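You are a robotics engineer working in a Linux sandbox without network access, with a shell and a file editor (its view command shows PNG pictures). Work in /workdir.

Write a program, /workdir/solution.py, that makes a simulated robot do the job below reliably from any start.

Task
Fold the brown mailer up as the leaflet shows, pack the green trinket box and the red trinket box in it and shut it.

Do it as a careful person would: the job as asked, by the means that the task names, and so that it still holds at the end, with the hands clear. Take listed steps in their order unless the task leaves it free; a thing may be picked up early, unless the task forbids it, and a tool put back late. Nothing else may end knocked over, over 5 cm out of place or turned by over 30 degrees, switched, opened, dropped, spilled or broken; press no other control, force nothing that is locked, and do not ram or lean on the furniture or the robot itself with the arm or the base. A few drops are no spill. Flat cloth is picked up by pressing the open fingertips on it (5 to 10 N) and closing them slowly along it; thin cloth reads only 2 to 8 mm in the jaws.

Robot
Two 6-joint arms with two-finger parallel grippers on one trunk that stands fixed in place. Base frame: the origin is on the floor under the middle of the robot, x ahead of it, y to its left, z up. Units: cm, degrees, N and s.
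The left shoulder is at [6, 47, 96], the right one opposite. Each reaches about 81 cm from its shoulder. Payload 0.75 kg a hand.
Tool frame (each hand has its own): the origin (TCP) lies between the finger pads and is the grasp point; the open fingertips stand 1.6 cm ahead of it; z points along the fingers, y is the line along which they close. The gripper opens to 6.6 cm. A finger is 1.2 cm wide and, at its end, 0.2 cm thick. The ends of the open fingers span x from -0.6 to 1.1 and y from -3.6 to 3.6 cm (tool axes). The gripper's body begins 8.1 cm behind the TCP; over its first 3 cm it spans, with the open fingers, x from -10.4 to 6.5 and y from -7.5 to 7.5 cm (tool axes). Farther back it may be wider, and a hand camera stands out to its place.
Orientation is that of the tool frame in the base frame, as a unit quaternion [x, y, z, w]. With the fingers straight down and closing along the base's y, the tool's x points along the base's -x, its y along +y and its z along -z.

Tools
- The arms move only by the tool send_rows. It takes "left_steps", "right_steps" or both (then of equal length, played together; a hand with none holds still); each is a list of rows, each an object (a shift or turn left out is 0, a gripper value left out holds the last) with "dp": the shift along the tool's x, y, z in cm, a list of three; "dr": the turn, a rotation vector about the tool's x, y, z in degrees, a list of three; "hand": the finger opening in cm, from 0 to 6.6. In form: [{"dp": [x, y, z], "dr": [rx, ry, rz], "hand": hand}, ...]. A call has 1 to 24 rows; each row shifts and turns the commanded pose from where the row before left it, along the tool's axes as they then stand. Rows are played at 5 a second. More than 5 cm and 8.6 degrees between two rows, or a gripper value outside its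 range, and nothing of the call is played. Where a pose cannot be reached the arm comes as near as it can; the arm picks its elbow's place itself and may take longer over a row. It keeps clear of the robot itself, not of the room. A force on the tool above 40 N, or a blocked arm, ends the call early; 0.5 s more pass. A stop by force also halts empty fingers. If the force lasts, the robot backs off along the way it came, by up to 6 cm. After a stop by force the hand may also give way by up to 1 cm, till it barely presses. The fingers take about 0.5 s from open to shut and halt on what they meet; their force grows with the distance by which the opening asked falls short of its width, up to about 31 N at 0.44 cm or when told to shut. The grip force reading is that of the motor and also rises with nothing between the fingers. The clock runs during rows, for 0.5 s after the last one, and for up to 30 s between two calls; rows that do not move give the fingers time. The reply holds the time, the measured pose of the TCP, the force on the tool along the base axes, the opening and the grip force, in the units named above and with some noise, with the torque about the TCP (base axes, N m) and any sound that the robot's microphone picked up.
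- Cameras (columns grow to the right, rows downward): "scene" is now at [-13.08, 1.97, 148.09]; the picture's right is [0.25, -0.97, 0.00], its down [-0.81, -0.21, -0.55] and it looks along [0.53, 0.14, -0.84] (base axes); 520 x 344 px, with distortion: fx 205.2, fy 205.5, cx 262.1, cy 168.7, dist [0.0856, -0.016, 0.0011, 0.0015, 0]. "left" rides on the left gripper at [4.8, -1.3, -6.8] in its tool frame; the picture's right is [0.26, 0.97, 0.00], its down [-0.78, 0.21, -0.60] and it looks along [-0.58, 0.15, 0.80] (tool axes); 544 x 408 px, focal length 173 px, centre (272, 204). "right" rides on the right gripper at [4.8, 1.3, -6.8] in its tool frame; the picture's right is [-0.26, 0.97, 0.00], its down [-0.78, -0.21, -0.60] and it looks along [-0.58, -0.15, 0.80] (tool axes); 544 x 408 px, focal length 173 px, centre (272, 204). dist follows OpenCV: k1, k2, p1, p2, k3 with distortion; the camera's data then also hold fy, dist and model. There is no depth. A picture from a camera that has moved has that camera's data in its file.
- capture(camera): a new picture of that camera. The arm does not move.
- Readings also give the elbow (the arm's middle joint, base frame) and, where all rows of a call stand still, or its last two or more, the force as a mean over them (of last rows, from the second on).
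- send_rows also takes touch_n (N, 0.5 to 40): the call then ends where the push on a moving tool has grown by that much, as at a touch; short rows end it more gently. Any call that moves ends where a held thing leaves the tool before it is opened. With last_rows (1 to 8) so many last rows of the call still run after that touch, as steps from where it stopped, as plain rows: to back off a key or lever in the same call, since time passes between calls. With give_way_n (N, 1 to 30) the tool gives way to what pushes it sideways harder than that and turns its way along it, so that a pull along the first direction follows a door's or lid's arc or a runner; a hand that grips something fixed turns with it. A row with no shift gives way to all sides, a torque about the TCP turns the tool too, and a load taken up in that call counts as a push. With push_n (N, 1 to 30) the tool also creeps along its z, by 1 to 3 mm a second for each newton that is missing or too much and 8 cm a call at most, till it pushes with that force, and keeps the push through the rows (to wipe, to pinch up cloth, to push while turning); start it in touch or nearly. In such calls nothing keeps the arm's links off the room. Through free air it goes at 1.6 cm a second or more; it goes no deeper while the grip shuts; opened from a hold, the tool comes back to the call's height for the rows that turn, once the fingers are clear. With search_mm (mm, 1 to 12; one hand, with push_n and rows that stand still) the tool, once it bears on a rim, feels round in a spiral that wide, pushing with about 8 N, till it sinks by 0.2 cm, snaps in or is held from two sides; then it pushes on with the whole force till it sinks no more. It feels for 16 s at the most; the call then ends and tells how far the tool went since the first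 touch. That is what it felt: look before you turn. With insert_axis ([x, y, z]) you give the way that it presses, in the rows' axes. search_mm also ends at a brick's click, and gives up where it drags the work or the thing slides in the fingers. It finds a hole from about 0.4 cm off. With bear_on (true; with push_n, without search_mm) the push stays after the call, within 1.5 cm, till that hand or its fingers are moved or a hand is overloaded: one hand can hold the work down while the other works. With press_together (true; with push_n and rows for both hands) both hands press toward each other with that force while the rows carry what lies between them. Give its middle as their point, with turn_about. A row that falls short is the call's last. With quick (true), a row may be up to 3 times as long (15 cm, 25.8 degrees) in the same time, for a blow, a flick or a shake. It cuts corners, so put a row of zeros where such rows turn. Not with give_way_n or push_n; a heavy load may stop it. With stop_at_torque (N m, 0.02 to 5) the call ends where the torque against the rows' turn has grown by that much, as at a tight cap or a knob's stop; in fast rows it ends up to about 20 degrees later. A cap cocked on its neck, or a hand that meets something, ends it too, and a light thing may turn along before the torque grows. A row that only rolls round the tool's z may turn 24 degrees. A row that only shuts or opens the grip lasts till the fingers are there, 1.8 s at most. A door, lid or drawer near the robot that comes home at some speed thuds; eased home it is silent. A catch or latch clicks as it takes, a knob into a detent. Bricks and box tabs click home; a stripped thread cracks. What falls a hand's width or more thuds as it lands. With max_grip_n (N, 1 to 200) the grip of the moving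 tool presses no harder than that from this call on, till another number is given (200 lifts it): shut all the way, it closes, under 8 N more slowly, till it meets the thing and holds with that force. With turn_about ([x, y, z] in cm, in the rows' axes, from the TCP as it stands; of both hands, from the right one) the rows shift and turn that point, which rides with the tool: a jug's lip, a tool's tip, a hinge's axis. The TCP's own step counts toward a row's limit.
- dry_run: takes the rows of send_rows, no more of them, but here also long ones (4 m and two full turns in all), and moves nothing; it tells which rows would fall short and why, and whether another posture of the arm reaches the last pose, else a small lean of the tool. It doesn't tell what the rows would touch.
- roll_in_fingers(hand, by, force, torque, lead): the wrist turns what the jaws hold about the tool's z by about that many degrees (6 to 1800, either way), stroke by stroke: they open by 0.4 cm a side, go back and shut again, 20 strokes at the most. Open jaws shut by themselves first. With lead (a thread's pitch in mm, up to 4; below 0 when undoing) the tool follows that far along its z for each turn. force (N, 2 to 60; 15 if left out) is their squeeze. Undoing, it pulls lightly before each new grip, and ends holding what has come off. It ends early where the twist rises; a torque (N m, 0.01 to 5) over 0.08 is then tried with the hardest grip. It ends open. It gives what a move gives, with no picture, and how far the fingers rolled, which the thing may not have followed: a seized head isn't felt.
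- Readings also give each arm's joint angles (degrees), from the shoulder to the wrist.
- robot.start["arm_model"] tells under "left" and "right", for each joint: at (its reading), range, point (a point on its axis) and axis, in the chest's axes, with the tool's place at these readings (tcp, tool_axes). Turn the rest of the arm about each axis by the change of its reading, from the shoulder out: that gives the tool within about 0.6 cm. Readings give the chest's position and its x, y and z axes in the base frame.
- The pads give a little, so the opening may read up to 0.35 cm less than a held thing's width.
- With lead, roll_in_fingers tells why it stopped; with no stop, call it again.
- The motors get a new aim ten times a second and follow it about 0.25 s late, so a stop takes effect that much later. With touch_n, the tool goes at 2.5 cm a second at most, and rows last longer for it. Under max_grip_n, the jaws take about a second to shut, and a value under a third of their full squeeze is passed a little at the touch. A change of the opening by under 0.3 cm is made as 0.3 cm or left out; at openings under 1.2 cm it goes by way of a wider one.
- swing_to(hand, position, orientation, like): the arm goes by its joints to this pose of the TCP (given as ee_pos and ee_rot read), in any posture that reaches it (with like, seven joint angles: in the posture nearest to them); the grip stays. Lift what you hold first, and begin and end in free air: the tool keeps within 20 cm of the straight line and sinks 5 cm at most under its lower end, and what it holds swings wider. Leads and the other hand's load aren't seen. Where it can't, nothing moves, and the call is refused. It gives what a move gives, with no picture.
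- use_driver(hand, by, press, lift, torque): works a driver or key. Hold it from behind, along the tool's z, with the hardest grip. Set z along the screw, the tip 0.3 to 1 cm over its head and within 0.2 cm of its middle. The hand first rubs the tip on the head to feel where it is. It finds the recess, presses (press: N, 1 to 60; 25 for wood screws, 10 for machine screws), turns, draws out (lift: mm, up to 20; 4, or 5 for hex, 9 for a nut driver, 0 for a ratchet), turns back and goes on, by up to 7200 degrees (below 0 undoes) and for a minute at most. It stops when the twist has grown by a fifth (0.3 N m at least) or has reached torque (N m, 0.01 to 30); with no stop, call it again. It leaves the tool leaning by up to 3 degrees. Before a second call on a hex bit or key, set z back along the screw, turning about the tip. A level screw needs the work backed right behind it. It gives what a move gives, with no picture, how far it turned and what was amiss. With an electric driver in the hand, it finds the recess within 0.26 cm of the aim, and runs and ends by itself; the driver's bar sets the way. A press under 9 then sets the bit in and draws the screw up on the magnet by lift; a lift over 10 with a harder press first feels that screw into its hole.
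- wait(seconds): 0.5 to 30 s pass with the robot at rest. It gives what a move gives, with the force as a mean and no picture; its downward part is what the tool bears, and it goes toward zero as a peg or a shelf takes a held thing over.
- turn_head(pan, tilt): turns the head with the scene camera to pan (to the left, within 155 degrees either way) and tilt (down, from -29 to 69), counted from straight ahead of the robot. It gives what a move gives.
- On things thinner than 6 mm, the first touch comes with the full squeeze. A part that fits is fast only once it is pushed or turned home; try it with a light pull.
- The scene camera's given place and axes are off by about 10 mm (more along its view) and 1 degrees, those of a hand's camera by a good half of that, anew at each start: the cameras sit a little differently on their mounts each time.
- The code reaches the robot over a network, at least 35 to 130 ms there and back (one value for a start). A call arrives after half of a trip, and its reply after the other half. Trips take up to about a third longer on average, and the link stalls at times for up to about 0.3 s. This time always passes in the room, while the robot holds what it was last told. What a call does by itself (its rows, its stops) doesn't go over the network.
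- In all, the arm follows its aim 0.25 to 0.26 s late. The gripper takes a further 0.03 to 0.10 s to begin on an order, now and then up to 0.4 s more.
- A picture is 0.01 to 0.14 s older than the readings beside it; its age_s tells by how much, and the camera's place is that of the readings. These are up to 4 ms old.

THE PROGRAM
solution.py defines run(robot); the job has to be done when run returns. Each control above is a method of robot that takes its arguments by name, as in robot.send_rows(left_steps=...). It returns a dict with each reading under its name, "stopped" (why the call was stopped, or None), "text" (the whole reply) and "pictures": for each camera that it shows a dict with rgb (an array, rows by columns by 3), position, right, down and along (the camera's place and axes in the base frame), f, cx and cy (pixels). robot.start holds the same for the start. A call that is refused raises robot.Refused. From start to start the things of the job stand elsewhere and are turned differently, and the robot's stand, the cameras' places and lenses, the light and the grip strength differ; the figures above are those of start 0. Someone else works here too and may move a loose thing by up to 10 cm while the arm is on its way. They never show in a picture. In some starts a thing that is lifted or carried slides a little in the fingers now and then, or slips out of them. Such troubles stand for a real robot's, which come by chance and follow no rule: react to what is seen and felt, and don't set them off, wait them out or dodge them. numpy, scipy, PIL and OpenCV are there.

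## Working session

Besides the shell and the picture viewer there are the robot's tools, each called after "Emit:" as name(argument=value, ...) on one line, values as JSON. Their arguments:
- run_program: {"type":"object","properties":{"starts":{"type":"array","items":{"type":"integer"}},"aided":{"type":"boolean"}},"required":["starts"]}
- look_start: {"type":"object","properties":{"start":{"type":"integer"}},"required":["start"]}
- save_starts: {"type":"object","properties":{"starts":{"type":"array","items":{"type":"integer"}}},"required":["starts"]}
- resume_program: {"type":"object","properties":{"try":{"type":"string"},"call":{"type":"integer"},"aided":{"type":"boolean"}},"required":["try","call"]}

Start 0 reads:
clock: 0.0
left_ee_pos: [35.99, 21.28, 105.76]
left_ee_rot: [0.002, 1.0, 0.007, -0.008]
left_ft_force: [0.4, 0.0, -0.2]
left_moment: [0.02, -0.02, 0.01]
left_opening: 6.59
left_grip_force: 0.0
left_joint angles: [40.6, 7.7, 0.0, 80.8, 0.0, 92.7, 40.4]
left_elbow: [13.49, 40.5, 124.91]
right_ee_pos: [26.95, -63.1, 97.35]
right_ee_rot: [0.001, 1.0, 0.003, -0.004]
right_ft_force: [0.2, 0.0, 0.8]
right_moment: [0.04, 0.01, 0.0]
right_opening: 6.59
right_grip_force: 0.0
right_joint angles: [-37.5, -14.8, 0.0, 122.6, 0.0, 72.9, -37.5]
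right_elbow: [4.5, -45.8, 126.52]
chest position: [0.0, -0.02, 96.01]
chest axes: [[1.0, 0.0, 0.0], [0.0, 1.0, 0.0], [0.0, 0.0, 1.0]]
head pan, tilt: [14.5, 56.7]
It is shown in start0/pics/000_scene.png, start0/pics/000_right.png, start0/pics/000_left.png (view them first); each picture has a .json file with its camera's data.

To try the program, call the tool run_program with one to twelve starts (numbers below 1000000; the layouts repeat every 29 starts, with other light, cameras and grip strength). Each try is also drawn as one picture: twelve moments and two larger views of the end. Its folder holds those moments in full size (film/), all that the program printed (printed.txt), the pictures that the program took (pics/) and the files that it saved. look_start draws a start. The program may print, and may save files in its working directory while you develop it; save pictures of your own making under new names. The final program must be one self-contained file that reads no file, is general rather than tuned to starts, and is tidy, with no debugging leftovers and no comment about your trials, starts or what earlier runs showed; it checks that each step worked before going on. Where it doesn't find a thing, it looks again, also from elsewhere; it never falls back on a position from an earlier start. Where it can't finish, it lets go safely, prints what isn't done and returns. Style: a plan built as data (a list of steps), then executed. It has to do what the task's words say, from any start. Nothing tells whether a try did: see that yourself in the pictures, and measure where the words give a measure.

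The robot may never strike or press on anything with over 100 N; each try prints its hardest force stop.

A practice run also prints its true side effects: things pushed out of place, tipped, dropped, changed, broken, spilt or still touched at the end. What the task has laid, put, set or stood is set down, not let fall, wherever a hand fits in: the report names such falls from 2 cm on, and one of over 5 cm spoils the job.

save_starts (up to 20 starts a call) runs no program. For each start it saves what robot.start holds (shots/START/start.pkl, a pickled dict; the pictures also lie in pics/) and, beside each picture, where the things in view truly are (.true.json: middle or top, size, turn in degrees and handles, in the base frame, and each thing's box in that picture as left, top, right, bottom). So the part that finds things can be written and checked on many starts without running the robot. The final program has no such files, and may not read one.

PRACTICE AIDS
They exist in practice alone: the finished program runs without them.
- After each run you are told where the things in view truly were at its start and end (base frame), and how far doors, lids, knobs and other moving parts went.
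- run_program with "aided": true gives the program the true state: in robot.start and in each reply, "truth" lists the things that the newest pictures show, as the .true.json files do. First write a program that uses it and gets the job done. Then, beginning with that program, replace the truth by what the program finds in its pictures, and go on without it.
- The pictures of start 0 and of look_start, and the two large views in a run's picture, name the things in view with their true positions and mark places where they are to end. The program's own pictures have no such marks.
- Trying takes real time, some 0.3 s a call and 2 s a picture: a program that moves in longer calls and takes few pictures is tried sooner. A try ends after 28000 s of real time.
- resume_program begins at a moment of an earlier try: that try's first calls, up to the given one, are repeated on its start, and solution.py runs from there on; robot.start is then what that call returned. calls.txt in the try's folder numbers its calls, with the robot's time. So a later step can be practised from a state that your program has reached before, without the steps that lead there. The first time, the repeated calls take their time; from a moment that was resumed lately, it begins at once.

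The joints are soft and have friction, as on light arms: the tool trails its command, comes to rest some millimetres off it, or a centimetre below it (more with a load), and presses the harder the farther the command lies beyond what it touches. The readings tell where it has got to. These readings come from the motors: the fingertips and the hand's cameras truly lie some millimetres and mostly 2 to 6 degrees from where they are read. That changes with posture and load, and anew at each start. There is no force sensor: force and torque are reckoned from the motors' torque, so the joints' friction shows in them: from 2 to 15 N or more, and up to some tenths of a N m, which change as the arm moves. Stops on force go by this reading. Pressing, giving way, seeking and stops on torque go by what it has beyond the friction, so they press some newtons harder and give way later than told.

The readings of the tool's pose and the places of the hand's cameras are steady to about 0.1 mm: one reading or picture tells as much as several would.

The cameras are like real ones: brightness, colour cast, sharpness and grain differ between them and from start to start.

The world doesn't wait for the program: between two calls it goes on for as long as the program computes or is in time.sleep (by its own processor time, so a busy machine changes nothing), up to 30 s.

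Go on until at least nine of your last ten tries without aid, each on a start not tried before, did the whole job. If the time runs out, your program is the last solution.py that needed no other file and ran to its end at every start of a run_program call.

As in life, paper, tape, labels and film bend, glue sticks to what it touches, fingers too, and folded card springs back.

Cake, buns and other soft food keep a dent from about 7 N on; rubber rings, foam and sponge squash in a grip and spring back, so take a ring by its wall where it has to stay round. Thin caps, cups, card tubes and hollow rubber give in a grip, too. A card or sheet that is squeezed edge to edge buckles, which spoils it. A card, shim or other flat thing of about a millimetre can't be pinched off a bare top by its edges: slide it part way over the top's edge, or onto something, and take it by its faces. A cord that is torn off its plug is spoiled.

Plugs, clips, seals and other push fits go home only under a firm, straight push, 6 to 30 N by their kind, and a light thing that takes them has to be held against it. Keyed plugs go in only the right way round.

```bash
cd /workdir; ls -laR . | head -50; cat start0/pics/*.json; nproc; free -g; python3 -V
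```

```text
.:
total 16
drwxr-xr-x  4 agent agent 4096 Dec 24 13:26 .
drwxr-xr-x 22 root  root  4096 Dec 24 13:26 ..
drwxr-xr-x  2 agent agent 4096 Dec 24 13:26 pics
drwxr-xr-x  3 agent agent 4096 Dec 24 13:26 start0

./pics:
total 8
drwxr-xr-x 2 agent agent 4096 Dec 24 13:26 .
drwxr-xr-x 4 agent agent 4096 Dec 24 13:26 ..

./start0:
total 12
drwxr-xr-x 3 agent agent 4096 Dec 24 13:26 .
drwxr-xr-x 4 agent agent 4096 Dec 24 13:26 ..
drwxr-xr-x 2 agent agent 4096 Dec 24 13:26 pics

./start0/pics:
total 856
drwxr-xr-x 2 agent agent   4096 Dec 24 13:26 .
drwxr-xr-x 3 agent agent   4096 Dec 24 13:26 ..
-rw-r--r-- 1 agent agent    192 Jan  1  1970 000_left.json
-rw-r--r-- 1 agent agent 305970 Jan  1  1970 000_left.png
-rw-r--r-- 1 agent agent    197 Jan  1  1970 000_right.json
-rw-r--r-- 1 agent agent 283956 Jan  1  1970 000_right.png
-rw-r--r-- 1 agent agent    272 Jan  1  1970 000_scene.json
-rw-r--r-- 1 agent agent 260879 Jan  1  1970 000_scene.png
{"position": [31.17, 20.04, 112.45], "right": [-0.2518, 0.9676, 0.017], "down": [0.7865, 0.1944, 0.5862], "along": [0.5639, 0.161, -0.81], "f": 172.7, "cx": 272.0, "cy": 204.0, "age_s": 0.038}{"position": [22.29, -61.93, 104.18], "right": [0.2588, 0.9659, 0.004], "down": [0.7811, -0.2117, 0.5873], "along": [0.5681, -0.1488, -0.8093], "f": 172.7, "cx": 272.0, "cy": 204.0, "age_s": 0.038}{"position": [-13.08, 1.97, 148.09], "right": [0.2496, -0.9683, 0.0], "down": [-0.8091, -0.2086, -0.5494], "along": [0.532, 0.1371, -0.8356], "f": 205.2, "cx": 262.1, "cy": 168.7, "fy": 205.5, "dist": [0.0856, -0.016, 0.0011, 0.0015, 0], "model": "radial", "age_s": 0.047}2
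               total        used        free      shared  buff/cache   available
Mem:               3           0           3           0           0           3
Swap:              0           0           0
Python 3.13.15
```

View /workdir/start0/pics/000_scene.png

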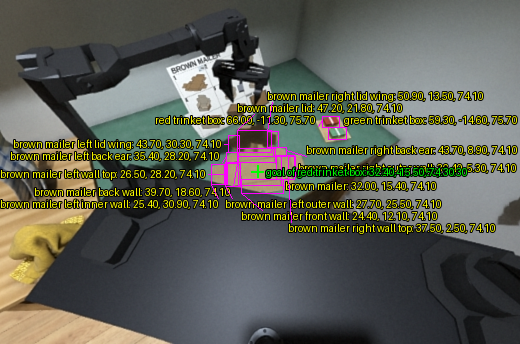

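View /workdir/start0/pics/000_left.png

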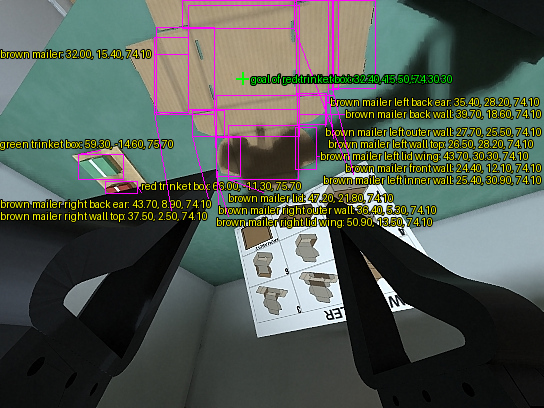

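View /workdir/start0/pics/000_right.png

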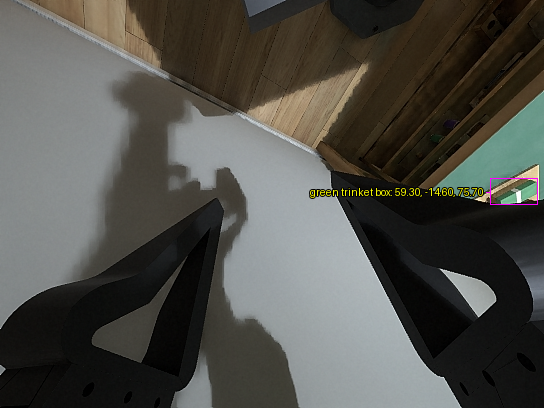

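Emit:
save_starts(starts=[0,1,2,3,4,5,6,7,8,9,10,11,12,13,14,15,16,17,18,19])

```text
shots/0: start.pkl, pics/000_scene.true.json, pics/000_right.true.json, pics/000_left.true.json
shots/1: start.pkl, pics/000_scene.true.json, pics/000_right.true.json, pics/000_left.true.json
shots/2: start.pkl, pics/000_scene.true.json, pics/000_right.true.json, pics/000_left.true.json
shots/3: start.pkl, pics/000_scene.true.json, pics/000_right.true.json, pics/000_left.true.json
shots/4: start.pkl, pics/000_scene.true.json, pics/000_right.true.json, pics/000_left.true.json
shots/5: start.pkl, pics/000_scene.true.json, pics/000_right.true.json, pics/000_left.true.json
shots/6: start.pkl, pics/000_scene.true.json, pics/000_right.true.json, pics/000_left.true.json
shots/7: start.pkl, pics/000_scene.true.json, pics/000_right.true.json, pics/000_left.true.json
shots/8: start.pkl, pics/000_scene.true.json, pics/000_right.true.json, pics/000_left.true.json
shots/9: start.pkl, pics/000_scene.true.json, pics/000_right.true.json, pics/000_left.true.json
shots/10: start.pkl, pics/000_scene.true.json, pics/000_right.true.json, pics/000_left.true.json
shots/11: start.pkl, pics/000_scene.true.json, pics/000_right.true.json, pics/000_left.true.json
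shots/12: start.pkl, pics/000_scene.true.json, pics/000_right.true.json, pics/000_left.true.json
shots/13: start.pkl, pics/000_scene.true.json, pics/000_right.true.json, pics/000_left.true.json
shots/14: start.pkl, pics/000_scene.true.json, pics/000_right.true.json, pics/000_left.true.json
shots/15: start.pkl, pics/000_scene.true.json, pics/000_right.true.json, pics/000_left.true.json
shots/16: start.pkl, pics/000_scene.true.json, pics/000_right.true.json, pics/000_left.true.json
shots/17: start.pkl, pics/000_scene.true.json, pics/000_right.true.json, pics/000_left.true.json
shots/18: start.pkl, pics/000_scene.true.json, pics/000_right.true.json, pics/000_left.true.json
shots/19: start.pkl, pics/000_scene.true.json, pics/000_right.true.json, pics/000_left.true.json
```

```bash
cd /workdir; ls -R shots/0; cat shots/0/pics/000_scene.true.json; echo; python3 -c "
import pickle
d=pickle.load(open('shots/0/start.pkl','rb'))
for k,v in d.items():
    if k=='pictures':
        for c,p in v.items(): print(c,{a:(b if a!='rgb' else b.shape) for a,b in p.items()})
    else: print(k,':',v)
"
```

```text
shots/0:
pics
start.pkl

shots/0/pics:
000_left.json
000_left.png
000_left.true.json
000_right.json
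000_right.png
000_right.true.json
000_scene.json
000_scene.png
000_scene.true.json
{"time_s": 0.0, "things": [{"name": "brown mailer", "centre": [32.0, 15.4, 74.1], "size": [16.6, 11.3, 0.3], "yaw": -67.0, "tilt": 0, "foot_top_z": [74.0, 74.3], "box": [238, 156, 281, 185]}, {"name": "green trinket box", "centre": [59.3, -14.6, 75.7], "size": [4.4, 6.4, 2.3], "yaw": 26.0, "tilt": 0, "foot_top_z": [74.6, 76.9], "box": [328, 127, 346, 139]}, {"name": "brown mailer inside", "top": [32.4, 15.5, 74.3], "size": [12.2, 8.6], "yaw": -67.0}, {"name": "red trinket box", "centre": [66.0, -11.3, 75.7], "size": [4.4, 6.4, 2.3], "yaw": 26.0, "tilt": 0, "foot_top_z": [74.6, 76.9], "box": [322, 116, 339, 127]}, {"name": "brown mailer back wall", "centre": [39.7, 18.6, 74.1], "moves": "turns", "axis": [0.39, -0.92, 0.0], "pivot": [37.2, 17.6, 74.1], "now": -0.0, "shut_open": [90.0, 0.0], "box": [237, 148, 275, 162]}, {"name": "brown mailer left back ear", "centre": [35.4, 28.2, 74.1], "handles": [[34.3, 29.9, 74.1]], "moves": "turns", "axis": [0.92, 0.39, 0.0], "pivot": [36.6, 26.0, 74.1], "now": 0.0, "shut_open": [90.0, 0.0], "box": [226, 152, 238, 163]}, {"name": "brown mailer left outer wall", "centre": [27.7, 25.5, 74.1], "moves": "turns", "axis": [0.92, 0.39, 0.0], "pivot": [28.8, 23.0, 74.1], "now": -0.0, "shut_open": [90.0, 0.0], "box": [225, 162, 240, 186]}, {"name": "brown mailer lid", "centre": [47.2, 21.8, 74.1], "moves": "turns", "axis": [0.39, -0.92, 0.0], "pivot": [42.1, 19.7, 74.1], "now": -0.0, "shut_open": [90.0, 0.0], "box": [237, 130, 271, 152]}, {"name": "brown mailer left wall top", "centre": [26.5, 28.2, 74.1], "moves": "turns", "axis": [0.92, 0.39, 0.0], "pivot": [26.7, 27.9, 74.1], "now": 0.0, "shut_open": [90.0, 0.0], "box": [224, 164, 227, 184]}, {"name": "brown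 mailer left lid wing", "centre": [43.7, 30.3, 74.1], "handles": [[44.2, 32.3, 74.1]], "moves": "turns", "axis": [0.92, 0.39, 0.0], "pivot": [44.2, 28.4, 74.1], "now": 0.0, "shut_open": [90.0, 0.0], "box": [228, 135, 239, 152]}, {"name": "brown mailer right back ear", "centre": [43.7, 8.9, 74.1], "handles": [[44.1, 7.0, 74.1]], "moves": "turns", "axis": [-0.92, -0.39, 0.0], "pivot": [42.9, 11.3, 74.1], "now": 0.0, "shut_open": [90.0, 0.0], "box": [273, 147, 286, 156]}, {"name": "brown mailer front wall", "centre": [24.4, 12.1, 74.1], "moves": "turns", "axis": [-0.39, 0.92, 0.0], "pivot": [26.8, 13.2, 74.1], "now": 0.0, "shut_open": [90.0, 0.0], "box": [241, 179, 283, 193]}, {"name": "brown mailer left inner wall", "centre": [25.4, 30.9, 74.1], "handles": [[24.7, 32.6, 74.1]], "moves": "turns", "axis": [0.92, 0.39, 0.0], "pivot": [26.4, 28.5, 74.1], "now": 0.0, "shut_open": [90.0, 0.0], "box": [211, 164, 226, 184]}, {"name": "brown mailer right outer wall", "centre": [36.4, 5.3, 74.1], "moves": "turns", "axis": [-0.92, -0.39, 0.0], "pivot": [35.3, 7.7, 74.1], "now": -0.0, "shut_open": [90.0, 0.0], "box": [276, 155, 294, 179]}, {"name": "brown mailer right lid wing", "centre": [50.9, 13.5, 74.1], "handles": [[52.6, 12.4, 74.1]], "moves": "turns", "axis": [-0.92, -0.39, 0.0], "pivot": [49.8, 15.1, 74.1], "now": 0.0, "shut_open": [90.0, 0.0], "box": [267, 131, 278, 147]}, {"name": "brown mailer right wall top", "centre": [37.5, 2.5, 74.1], "moves": "turns", "axis": [-0.92, -0.39, 0.0], "pivot": [37.4, 2.8, 74.1], "now": 0.0, "shut_open": [90.0, 0.0], "box": [288, 156, 295, 176]}]}
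stopped : None
text : clock: 0.0
left_ee_pos: [35.99, 21.28, 105.76]
left_ee_rot: [0.002, 1.0, 0.007, -0.008]
left_ft_force: [0.4, 0.0, -0.2]
left_moment: [0.02, -0.02, 0.01]
left_opening: 6.59
left_grip_force: 0.0
left_joint angles: [40.6, 7.7, 0.0, 80.8, 0.0, 92.7, 40.4]
left_elbow: [13.49, 40.5, 124.91]
right_ee_pos: [26.95, -63.1, 97.35]
right_ee_rot: [0.001, 1.0, 0.003, -0.004]
right_ft_force: [0.2, 0.0, 0.8]
right_moment: [0.04, 0.01, 0.0]
right_opening: 6.59
right_grip_force: 0.0
right_joint angles: [-37.5, -14.8, 0.0, 122.6, 0.0, 72.9, -37.5]
right_elbow: [4.5, -45.8, 126.52]
chest position: [0.0, -0.02, 96.01]
chest axes: [[1.0, 0.0, 0.0], [0.0, 1.0, 0.0], [0.0, 0.0, 1.0]]
head pan, tilt: [14.5, 56.7]
clock : 0.0
left_ee_pos : [35.99, 21.28, 105.76]
left_ee_rot : [0.002, 1.0, 0.007, -0.008]
left_ft_force : [0.4, 0.0, -0.2]
left_moment : [0.02, -0.02, 0.01]
left_opening : 6.59
left_grip_force : 0.0
left_joint angles : [40.6, 7.7, 0.0, 80.8, 0.0, 92.7, 40.4]
left_elbow : [13.49, 40.5, 124.91]
right_ee_pos : [26.95, -63.1, 97.35]
right_ee_rot : [0.001, 1.0, 0.003, -0.004]
right_ft_force : [0.2, 0.0, 0.8]
right_moment : [0.04, 0.01, 0.0]
right_opening : 6.59
right_grip_force : 0.0
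right_joint angles : [-37.5, -14.8, 0.0, 122.6, 0.0, 72.9, -37.5]
right_elbow : [4.5, -45.8, 126.52]
chest position : [0.0, -0.02, 96.01]
chest axes : [[1.0, 0.0, 0.0], [0.0, 1.0, 0.0], [0.0, 0.0, 1.0]]
head pan, tilt : [14.5, 56.7]
scene {'position': array([-13.08,   1.97, 148.09]), 'right': array([ 0.2496, -0.9683,  0.    ]), 'down': array([-0.8091, -0.2086, -0.5494]), 'along': array([ 0.532 ,  0.1371, -0.8356]), 'f': 205.2, 'cx': 262.1, 'cy': 168.7, 'fy': 205.5, 'dist': array([ 0.0856, -0.016 ,  0.0011,  0.0015,  0.    ]), 'model': 'radial', 'age_s': 0.047, 'rgb': (344, 520, 3)}
right {'position': array([ 22.29, -61.93, 104.18]), 'right': array([0.2588, 0.9659, 0.004 ]), 'down': array([ 0.7811, -0.2117,  0.5873]), 'along': array([ 0.5681, -0.1488, -0.8093]), 'f': 172.7, 'cx': 272.0, 'cy': 204.0, 'age_s': 0.038, 'rgb': (408, 544, 3)}
left {'position': array([ 31.17,  20.04, 112.45]), 'right': array([-0.2518,  0.9676,  0.017 ]), 'down': array([0.7865, 0.1944, 0.5862]), 'along': array([ 0.5639,  0.161 , -0.81  ]), 'f': 172.7, 'cx': 272.0, 'cy': 204.0, 'age_s': 0.038, 'rgb': (408, 544, 3)}
arm_model : {'left': {'at': [40.61, 7.73, 0.0, 80.78, 0.03, 92.73, 40.37], 'range': [[-175.0, 175.0], [-104.0, 70.0], [0.0, 0.0], [2.0, 178.0], [-175.0, 175.0], [-105.0, 126.0], [-175.0, 175.0]], 'point': [[6.0, 47.0, -4.8], [6.0, 47.0, 0.0], [6.0, 47.0, 0.0], [13.54, 40.53, 28.93], [28.72, 27.52, 29.45], [36.31, 21.01, 29.71], [36.13, 21.15, 19.23]], 'axis': [[0.0, 0.0, -1.0], [0.6509, 0.7591, 0.0], [0.0, 0.0, 0.0], [0.6509, 0.7591, 0.0], [-0.7589, 0.6507, -0.026], [0.6509, 0.7591, -0.0006], [0.0168, -0.0137, 0.9998]], 'slides': [False, False, False, False, False, False, False], 'tcp': [35.98, 21.28, 9.74], 'tool_axes': [[-0.9999, 0.0033, 0.0161], [0.0035, 0.9999, 0.0136], [-0.016, 0.0137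, -0.9998]]}, 'right': {'at': [-37.54, -14.8, 0.0, 122.64, -0.02, 72.87, -37.46], 'range': [[-175.0, 175.0], [-104.0, 70.0], [0.0, 0.0], [2.0, 178.0], [-175.0, 175.0], [-105.0, 126.0], [-175.0, 175.0]], 'point': [[6.0, -47.0, -4.81], [6.0, -47.0, 0.0], [6.0, -47.0, 0.0], [4.49, -45.84, 30.53], [19.58, -57.44, 24.4], [27.13, -63.24, 21.34], [27.03, -63.16, 10.86]], 'axis': [[0.0, 0.0, 1.0], [0.6093, 0.7929, 0.0], [0.0, 0.0, 0.0], [0.6093, 0.7929, 0.0], [0.7548, -0.58, -0.3063], [0.6092, 0.793, -0.0003], [-0.01, 0.0073, -0.9999]], 'slides': [False, False, False, False, False, False, False], 'tcp': [26.94, -63.09, 1.36], 'tool_axes': [[-1.0, 0.002, 0.0092], [0.0021, 1.0, 0.0072], [-0.0092, 0.0073, -0.9999]]}}
```

Emit:
save_starts(starts=[20,21,22,23,24,25,26,27,28])

```text
shots/20: start.pkl, pics/000_scene.true.json, pics/000_right.true.json, pics/000_left.true.json
shots/21: start.pkl, pics/000_scene.true.json, pics/000_right.true.json, pics/000_left.true.json
shots/22: start.pkl, pics/000_scene.true.json, pics/000_right.true.json, pics/000_left.true.json
shots/23: start.pkl, pics/000_scene.true.json, pics/000_right.true.json, pics/000_left.true.json
shots/24: start.pkl, pics/000_scene.true.json, pics/000_right.true.json, pics/000_left.true.json
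shots/25: start.pkl, pics/000_scene.true.json, pics/000_right.true.json, pics/000_left.true.json
shots/26: start.pkl, pics/000_scene.true.json, pics/000_right.true.json, pics/000_left.true.json
shots/27: start.pkl, pics/000_scene.true.json, pics/000_right.true.json, pics/000_left.true.json
shots/28: start.pkl, pics/000_scene.true.json, pics/000_right.true.json, pics/000_left.true.json
```

```bash
cd /workdir; mkdir -p dev view; cat > dev/mont.py <<'E'
import pickle,sys,numpy as np,cv2
from PIL import Image
def load(s): return pickle.load(open(f'/workdir/shots/{s}/start.pkl','rb'))
if __name__=='__main__':
    d=load(0)
    Image.fromarray(d['pictures']['scene']['rgb']).resize((1560,1032),Image.LANCZOS).save('view/s0.png')
    Image.fromarray(d['pictures']['left']['rgb']).resize((1632,1224),Image.LANCZOS).save('view/l0.png')
    for k in range(0,29,12):
        ims=[load(s)['pictures']['scene']['rgb'] if s<29 else None for s in range(k,k+12)]
        W=np.zeros((344*4,520*3,3),np.uint8)
        for i,im in enumerate(ims):
            if im is None: continue
            im=im.copy(); cv2.putText(im,str(k+i),(5,25),0,0.8,(255,255,0),2)
            W[i//3*344:i//3*344+im.shape[0],i%3*520:i%3*520+im.shape[1]]=im[:344,:520]
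        Image.fromarray(W).save(f'view/m{k}.png')
E
python3 dev/mont.py
python3 - <<'E'
import json,pickle
for s in range(29):
    T={}
    for c in ['scene','left','right']:
        for t in json.load(open(f'/workdir/shots/{s}/pics/000_{c}.true.json'))['things']: T[t['name']]=t
    d=pickle.load(open(f'/workdir/shots/{s}/start.pkl','rb'))
    print(s,d['chest position'],d['head pan, tilt'],d['left_ee_pos'],d['right_ee_pos'])
    for n,t in T.items():
        if 'moves' not in t: print('    ',n,t.get('centre',t.get('top')),t['size'],t['yaw'],t.get('foot_top_z'))
E
```

```text
0 [0.0, -0.02, 96.01] [14.5, 56.7] [35.99, 21.28, 105.76] [26.95, -63.1, 97.35]
     brown mailer [32.0, 15.4, 74.1] [16.6, 11.3, 0.3] -67.0 [74.0, 74.3]
     green trinket box [59.3, -14.6, 75.7] [4.4, 6.4, 2.3] 26.0 [74.6, 76.9]
     brown mailer inside [32.4, 15.5, 74.3] [12.2, 8.6] -67.0 None
     red trinket box [66.0, -11.3, 75.7] [4.4, 6.4, 2.3] 26.0 [74.6, 76.9]
1 [-0.01, -0.0, 96.01] [-10.2, 63.9] [44.88, 31.18, 102.31] [28.62, -3.25, 104.88]
     brown mailer [30.9, 18.9, 74.1] [16.6, 11.3, 0.3] -78.0 [74.0, 74.3]
     green trinket box [53.6, -1.1, 75.7] [4.4, 6.4, 2.3] 164.0 [74.6, 76.9]
     brown mailer inside [31.3, 19.0, 74.3] [12.2, 8.6] -78.0 None
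     red trinket box [46.5, 1.0, 75.7] [4.4, 6.4, 2.3] 164.0 [74.6, 76.9]
     mailer leaflet [61.1, 46.4, 87.3] [42.0, 19.3, 26.5] -34.0 [74.0, 100.5]
2 [0.0, -0.0, 96.0] [25.5, 50.9] [36.62, 20.11, 101.86] [33.2, -11.95, 98.22]
     brown mailer [30.1, 9.9, 74.1] [16.6, 11.3, 0.3] -62.0 [74.0, 74.3]
     green trinket box [62.0, -6.5, 75.7] [4.4, 6.4, 2.3] 151.0 [74.6, 76.9]
     brown mailer inside [30.5, 10.1, 74.3] [12.2, 8.6] -62.0 None
     red trinket box [55.5, -2.9, 75.7] [4.4, 6.4, 2.3] 151.0 [74.6, 76.9]
3 [-0.01, 0.01, 96.0] [5.1, 61.9] [31.13, 16.81, 105.54] [26.17, -64.03, 96.62]
     brown mailer [33.3, 11.6, 74.1] [16.6, 11.3, 0.3] -45.0 [74.0, 74.3]
     green trinket box [57.9, -15.1, 75.7] [4.4, 6.4, 2.3] 42.0 [74.6, 76.9]
     brown mailer inside [33.6, 11.9, 74.3] [12.2, 8.6] -45.0 None
     red trinket box [63.4, -10.2, 75.7] [4.4, 6.4, 2.3] 42.0 [74.6, 76.9]
4 [-0.0, 0.01, 96.0] [-11.3, 60.7] [31.51, 16.17, 104.27] [27.26, -62.75, 99.9]
     brown mailer [36.8, 13.6, 74.1] [16.6, 11.3, 0.3] -76.0 [74.0, 74.3]
     green trinket box [57.3, -11.4, 75.7] [4.4, 6.4, 2.3] 76.0 [74.6, 76.9]
     brown mailer inside [37.2, 13.7, 74.3] [12.2, 8.6] -76.0 None
     red trinket box [59.2, -4.3, 75.7] [4.4, 6.4, 2.3] 76.0 [74.6, 76.9]
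5 [0.01, 0.0, 96.01] [18.7, 47.3] [36.99, 19.4, 97.28] [32.49, -71.81, 104.73]
     brown mailer [41.3, 10.9, 74.1] [16.6, 11.3, 0.3] -22.0 [74.0, 74.3]
     green trinket box [66.8, -14.4, 75.7] [4.4, 6.4, 2.3] -135.0 [74.6, 76.9]
     brown mailer inside [41.5, 11.2, 74.3] [12.2, 8.6] -22.0 None
     red trinket box [61.5, -19.6, 75.7] [4.4, 6.4, 2.3] -135.0 [74.6, 76.9]
6 [-0.02, -0.01, 96.02] [-2.6, 48.2] [31.8, 15.63, 103.36] [27.18, -62.85, 98.3]
     brown mailer [33.3, 14.7, 74.1] [16.6, 11.3, 0.3] -78.0 [74.0, 74.3]
     green trinket box [63.8, -10.4, 75.7] [4.4, 6.4, 2.3] -176.0 [74.6, 76.9]
     brown mailer inside [33.7, 14.8, 74.3] [12.2, 8.6] -78.0 None
     red trinket box [56.5, -10.9, 75.7] [4.4, 6.4, 2.3] -176.0 [74.6, 76.9]
7 [0.01, 0.0, 96.02] [2.6, 45.9] [27.51, 9.05, 105.95] [35.18, -22.52, 104.46]
     brown mailer [32.6, 3.6, 74.1] [16.6, 11.3, 0.3] -42.0 [74.0, 74.3]
     green trinket box [56.3, -11.3, 75.7] [4.4, 6.4, 2.3] -50.0 [74.6, 76.9]
     brown mailer inside [32.9, 3.9, 74.3] [12.2, 8.6] -42.0 None
     red trinket box [61.1, -16.9, 75.7] [4.4, 6.4, 2.3] -50.0 [74.6, 76.9]
8 [0.0, 0.0, 95.99] [20.8, 49.8] [36.0, 21.21, 99.19] [27.43, -62.78, 105.99]
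     brown mailer [34.6, 15.9, 74.1] [16.6, 11.3, 0.3] -57.0 [74.0, 74.3]
     green trinket box [59.7, -7.7, 75.7] [4.4, 6.4, 2.3] -73.0 [74.6, 76.9]
     brown mailer inside [35.0, 16.1, 74.3] [12.2, 8.6] -57.0 None
     red trinket box [61.9, -14.8, 75.7] [4.4, 6.4, 2.3] -73.0 [74.6, 76.9]
9 [0.02, 0.01, 96.0] [14.7, 57.1] [26.79, 11.02, 106.35] [37.68, -17.87, 98.41]
     brown mailer [33.7, 6.5, 74.1] [16.6, 11.3, 0.3] -43.0 [74.0, 74.3]
     green trinket box [60.3, -10.7, 75.7] [4.4, 6.4, 2.3] 89.0 [74.6, 76.9]
     brown mailer inside [34.0, 6.8, 74.3] [12.2, 8.6] -43.0 None
     red trinket box [60.4, -3.3, 75.7] [4.4, 6.4, 2.3] 89.0 [74.6, 76.9]
     goods board [60.4, -7.0, 74.3] [14.0, 12.0, 0.6] 89.0 [74.0, 74.6]
10 [0.01, 0.01, 96.0] [27.8, 52.8] [45.61, 31.36, 98.37] [28.49, -4.07, 103.61]
     brown mailer [26.1, 15.5, 74.1] [16.6, 11.3, 0.3] -33.0 [74.0, 74.3]
     green trinket box [63.5, 7.5, 75.7] [4.4, 6.4, 2.3] -127.0 [74.6, 76.9]
     brown mailer inside [26.3, 15.8, 74.3] [12.2, 8.6] -33.0 None
     red trinket box [59.1, 1.5, 75.7] [4.4, 6.4, 2.3] -127.0 [74.6, 76.9]
     mailer leaflet [67.9, 39.0, 87.3] [42.0, 19.3, 26.5] -62.0 [74.0, 100.5]
11 [0.01, 0.03, 96.0] [11.0, 56.7] [35.47, 22.18, 106.69] [27.1, -9.93, 106.5]
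     brown mailer [37.5, 11.5, 74.1] [16.6, 11.3, 0.3] -34.0 [74.0, 74.3]
     green trinket box [59.0, -14.1, 75.7] [4.4, 6.4, 2.3] 93.0 [74.6, 76.9]
     brown mailer inside [37.7, 11.9, 74.3] [12.2, 8.6] -34.0 None
     red trinket box [58.6, -6.7, 75.7] [4.4, 6.4, 2.3] 93.0 [74.6, 76.9]
12 [0.02, -0.01, 96.0] [-14.1, 49.8] [34.6, 23.53, 106.48] [33.78, -9.91, 94.41]
     brown mailer [37.0, 13.0, 74.1] [16.6, 11.3, 0.3] -26.0 [74.0, 74.3]
     green trinket box [55.3, -4.4, 75.7] [4.4, 6.4, 2.3] -101.0 [74.6, 76.9]
     brown mailer inside [37.2, 13.4, 74.3] [12.2, 8.6] -26.0 None
     red trinket box [53.9, -11.7, 75.7] [4.4, 6.4, 2.3] -101.0 [74.6, 76.9]
     goods board [54.6, -8.1, 74.3] [14.0, 12.0, 0.6] -101.0 [74.0, 74.6]
13 [-0.01, 0.01, 96.0] [0.1, 49.5] [35.57, 22.07, 105.02] [28.62, -60.95, 104.45]
     brown mailer [33.9, 19.2, 74.1] [16.6, 11.3, 0.3] -46.0 [74.0, 74.3]
     green trinket box [61.9, -10.4, 75.7] [4.4, 6.4, 2.3] 100.0 [74.6, 76.9]
     brown mailer inside [34.2, 19.5, 74.3] [12.2, 8.6] -46.0 None
     red trinket box [60.7, -3.2, 75.7] [4.4, 6.4, 2.3] 100.0 [74.6, 76.9]
14 [-0.0, -0.0, 96.0] [-1.7, 58.7] [30.94, 17.33, 105.9] [27.41, -62.73, 104.11]
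     brown mailer [35.3, 15.5, 74.1] [16.6, 11.3, 0.3] -82.0 [74.0, 74.3]
     green trinket box [65.6, -9.1, 75.7] [4.4, 6.4, 2.3] -162.0 [74.6, 76.9]
     brown mailer inside [35.7, 15.6, 74.3] [12.2, 8.6] -82.0 None
     red trinket box [58.6, -11.4, 75.7] [4.4, 6.4, 2.3] -162.0 [74.6, 76.9]
15 [-0.01, -0.01, 95.99] [-7.0, 57.9] [32.66, 13.58, 99.06] [32.65, -13.46, 100.77]
     brown mailer [28.5, 10.4, 74.1] [16.6, 11.3, 0.3] -20.0 [74.0, 74.3]
     green trinket box [54.5, -12.9, 75.7] [4.4, 6.4, 2.3] 120.0 [74.6, 76.9]
     brown mailer inside [28.6, 10.8, 74.3] [12.2, 8.6] -20.0 None
     red trinket box [50.9, -6.4, 75.7] [4.4, 6.4, 2.3] 120.0 [74.6, 76.9]
16 [0.01, 0.03, 96.0] [-2.9, 62.6] [31.21, 16.73, 104.72] [38.31, -16.48, 98.34]
     brown mailer [29.1, 9.4, 74.1] [16.6, 11.3, 0.3] -21.0 [74.0, 74.3]
     green trinket box [54.3, -9.1, 75.7] [4.4, 6.4, 2.3] 89.0 [74.6, 76.9]
     brown mailer inside [29.3, 9.7, 74.3] [12.2, 8.6] -21.0 None
     red trinket box [54.4, -1.7, 75.7] [4.4, 6.4, 2.3] 89.0 [74.6, 76.9]
     goods board [54.4, -5.4, 74.3] [14.0, 12.0, 0.6] 89.0 [74.0, 74.6]
17 [0.01, 0.03, 95.99] [-7.3, 59.1] [37.41, 18.63, 99.89] [24.73, -65.67, 97.74]
     brown mailer [28.7, 5.5, 74.1] [16.6, 11.3, 0.3] -45.0 [74.0, 74.3]
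     green trinket box [63.6, -15.9, 75.7] [4.4, 6.4, 2.3] 79.0 [74.6, 76.9]
     brown mailer inside [28.9, 5.8, 74.3] [12.2, 8.6] -45.0 None
     red trinket box [65.0, -8.6, 75.7] [4.4, 6.4, 2.3] 79.0 [74.6, 76.9]
18 [-0.01, 0.0, 96.0] [-14.8, 58.5] [32.83, 12.99, 99.5] [36.78, -19.63, 96.85]
     brown mailer [42.0, 10.6, 74.1] [16.6, 11.3, 0.3] -63.0 [74.0, 74.3]
     green trinket box [60.3, -16.0, 75.7] [4.4, 6.4, 2.3] 34.0 [74.6, 76.9]
     brown mailer inside [42.4, 10.8, 74.3] [12.2, 8.6] -63.0 None
     red trinket box [66.4, -11.8, 75.7] [4.4, 6.4, 2.3] 34.0 [74.6, 76.9]
19 [-0.02, 0.01, 96.0] [16.0, 48.3] [38.32, 31.28, 99.61] [34.95, -3.16, 98.71]
     brown mailer [31.7, 19.2, 74.1] [16.6, 11.3, 0.3] -22.0 [74.0, 74.3]
     green trinket box [54.8, -1.4, 75.7] [4.4, 6.4, 2.3] -149.0 [74.6, 76.9]
     brown mailer inside [31.9, 19.6, 74.3] [12.2, 8.6] -22.0 None
     red trinket box [48.5, -5.3, 75.7] [4.4, 6.4, 2.3] -149.0 [74.6, 76.9]
     goods board [51.7, -3.4, 74.3] [14.0, 12.0, 0.6] -149.0 [74.0, 74.6]
20 [-0.02, 0.0, 96.02] [-10.6, 55.5] [37.87, 17.63, 98.64] [31.56, -16.02, 105.9]
     brown mailer [30.4, 6.8, 74.1] [16.6, 11.3, 0.3] -53.0 [74.0, 74.3]
     green trinket box [58.5, -6.6, 75.7] [4.4, 6.4, 2.3] -83.0 [74.6, 76.9]
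     brown mailer inside [30.7, 7.0, 74.3] [12.2, 8.6] -53.0 None
     red trinket box [59.4, -13.9, 75.7] [4.4, 6.4, 2.3] -83.0 [74.6, 76.9]
21 [-0.0, 0.0, 96.02] [14.5, 51.2] [33.95, 9.61, 99.93] [35.69, -21.68, 103.71]
     brown mailer [36.0, 6.0, 74.1] [16.6, 11.3, 0.3] -40.0 [74.0, 74.3]
     green trinket box [65.6, -13.5, 75.7] [4.4, 6.4, 2.3] -166.0 [74.6, 76.9]
     brown mailer inside [36.3, 6.3, 74.3] [12.2, 8.6] -40.0 None
     red trinket box [58.4, -15.3, 75.7] [4.4, 6.4, 2.3] -166.0 [74.6, 76.9]
22 [0.0, 0.01, 96.01] [-3.4, 47.7] [30.37, 18.2, 106.89] [26.94, -63.35, 104.97]
     brown mailer [31.4, 14.1, 74.1] [16.6, 11.3, 0.3] -18.0 [74.0, 74.3]
     green trinket box [61.7, -8.7, 75.7] [4.4, 6.4, 2.3] -62.0 [74.6, 76.9]
     brown mailer inside [31.6, 14.5, 74.3] [12.2, 8.6] -18.0 None
     red trinket box [65.2, -15.2, 75.7] [4.4, 6.4, 2.3] -62.0 [74.6, 76.9]
23 [-0.01, -0.01, 96.0] [-6.5, 48.5] [41.08, 31.46, 99.21] [33.39, -11.23, 104.36]
     brown mailer [31.6, 15.8, 74.1] [16.6, 11.3, 0.3] -19.0 [74.0, 74.3]
     green trinket box [60.0, -8.3, 75.7] [4.4, 6.4, 2.3] 158.0 [74.6, 76.9]
     brown mailer inside [31.8, 16.2, 74.3] [12.2, 8.6] -19.0 None
     red trinket box [53.1, -5.5, 75.7] [4.4, 6.4, 2.3] 158.0 [74.6, 76.9]
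     mailer leaflet [63.7, 43.5, 87.3] [42.0, 19.3, 26.5] -55.0 [74.0, 100.5]
24 [0.01, -0.01, 96.0] [15.1, 50.8] [30.69, 17.67, 106.78] [26.4, -64.04, 106.62]
     brown mailer [30.7, 9.2, 74.1] [16.6, 11.3, 0.3] -64.0 [74.0, 74.3]
     green trinket box [61.6, -5.2, 75.7] [4.4, 6.4, 2.3] -113.0 [74.6, 76.9]
     brown mailer inside [31.0, 9.4, 74.3] [12.2, 8.6] -64.0 None
     red trinket box [58.7, -12.0, 75.7] [4.4, 6.4, 2.3] -113.0 [74.6, 76.9]
25 [0.01, -0.01, 96.0] [11.2, 55.0] [35.52, 22.16, 106.66] [33.65, -10.44, 104.23]
     brown mailer [30.7, 7.5, 74.1] [16.6, 11.3, 0.3] -23.0 [74.0, 74.3]
     green trinket box [58.2, -0.2, 75.7] [4.4, 6.4, 2.3] -119.0 [74.6, 76.9]
     brown mailer inside [30.8, 7.9, 74.3] [12.2, 8.6] -23.0 None
     red trinket box [54.7, -6.7, 75.7] [4.4, 6.4, 2.3] -119.0 [74.6, 76.9]
26 [0.0, -0.02, 96.0] [12.2, 63.1] [41.78, 33.75, 106.55] [34.15, -8.77, 99.71]
     brown mailer [30.3, 19.9, 74.1] [16.6, 11.3, 0.3] -54.0 [74.0, 74.3]
     green trinket box [60.3, -10.6, 75.7] [4.4, 6.4, 2.3] 110.0 [74.6, 76.9]
     brown mailer inside [30.6, 20.1, 74.3] [12.2, 8.6] -54.0 None
     red trinket box [57.8, -3.6, 75.7] [4.4, 6.4, 2.3] 110.0 [74.6, 76.9]
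     mailer leaflet [58.7, 47.3, 87.3] [42.0, 19.3, 26.5] -54.0 [74.0, 100.5]
     goods board [59.1, -7.1, 74.3] [14.0, 12.0, 0.6] 110.0 [74.0, 74.6]
27 [-0.0, 0.01, 95.99] [6.8, 60.1] [39.82, 26.66, 97.43] [28.14, -5.88, 94.42]
     brown mailer [30.4, 13.5, 74.1] [16.6, 11.3, 0.3] -66.0 [74.0, 74.3]
     green trinket box [50.6, 1.9, 75.7] [4.4, 6.4, 2.3] -74.0 [74.6, 76.9]
     brown mailer inside [30.8, 13.7, 74.3] [12.2, 8.6] -66.0 None
     red trinket box [52.6, -5.2, 75.7] [4.4, 6.4, 2.3] -74.0 [74.6, 76.9]
28 [-0.01, -0.01, 96.01] [2.5, 55.3] [39.19, 23.09, 97.13] [28.07, -6.69, 107.22]
     brown mailer [30.8, 13.9, 74.1] [16.6, 11.3, 0.3] -19.0 [74.0, 74.3]
     green trinket box [58.3, -12.5, 75.7] [4.4, 6.4, 2.3] 132.0 [74.6, 76.9]
     brown mailer inside [30.9, 14.3, 74.3] [12.2, 8.6] -19.0 None
     red trinket box [53.3, -7.0, 75.7] [4.4, 6.4, 2.3] 132.0 [74.6, 76.9]
     mailer leaflet [55.2, 42.8, 87.3] [42.0, 19.3, 26.5] -44.0 [74.0, 100.5]
```

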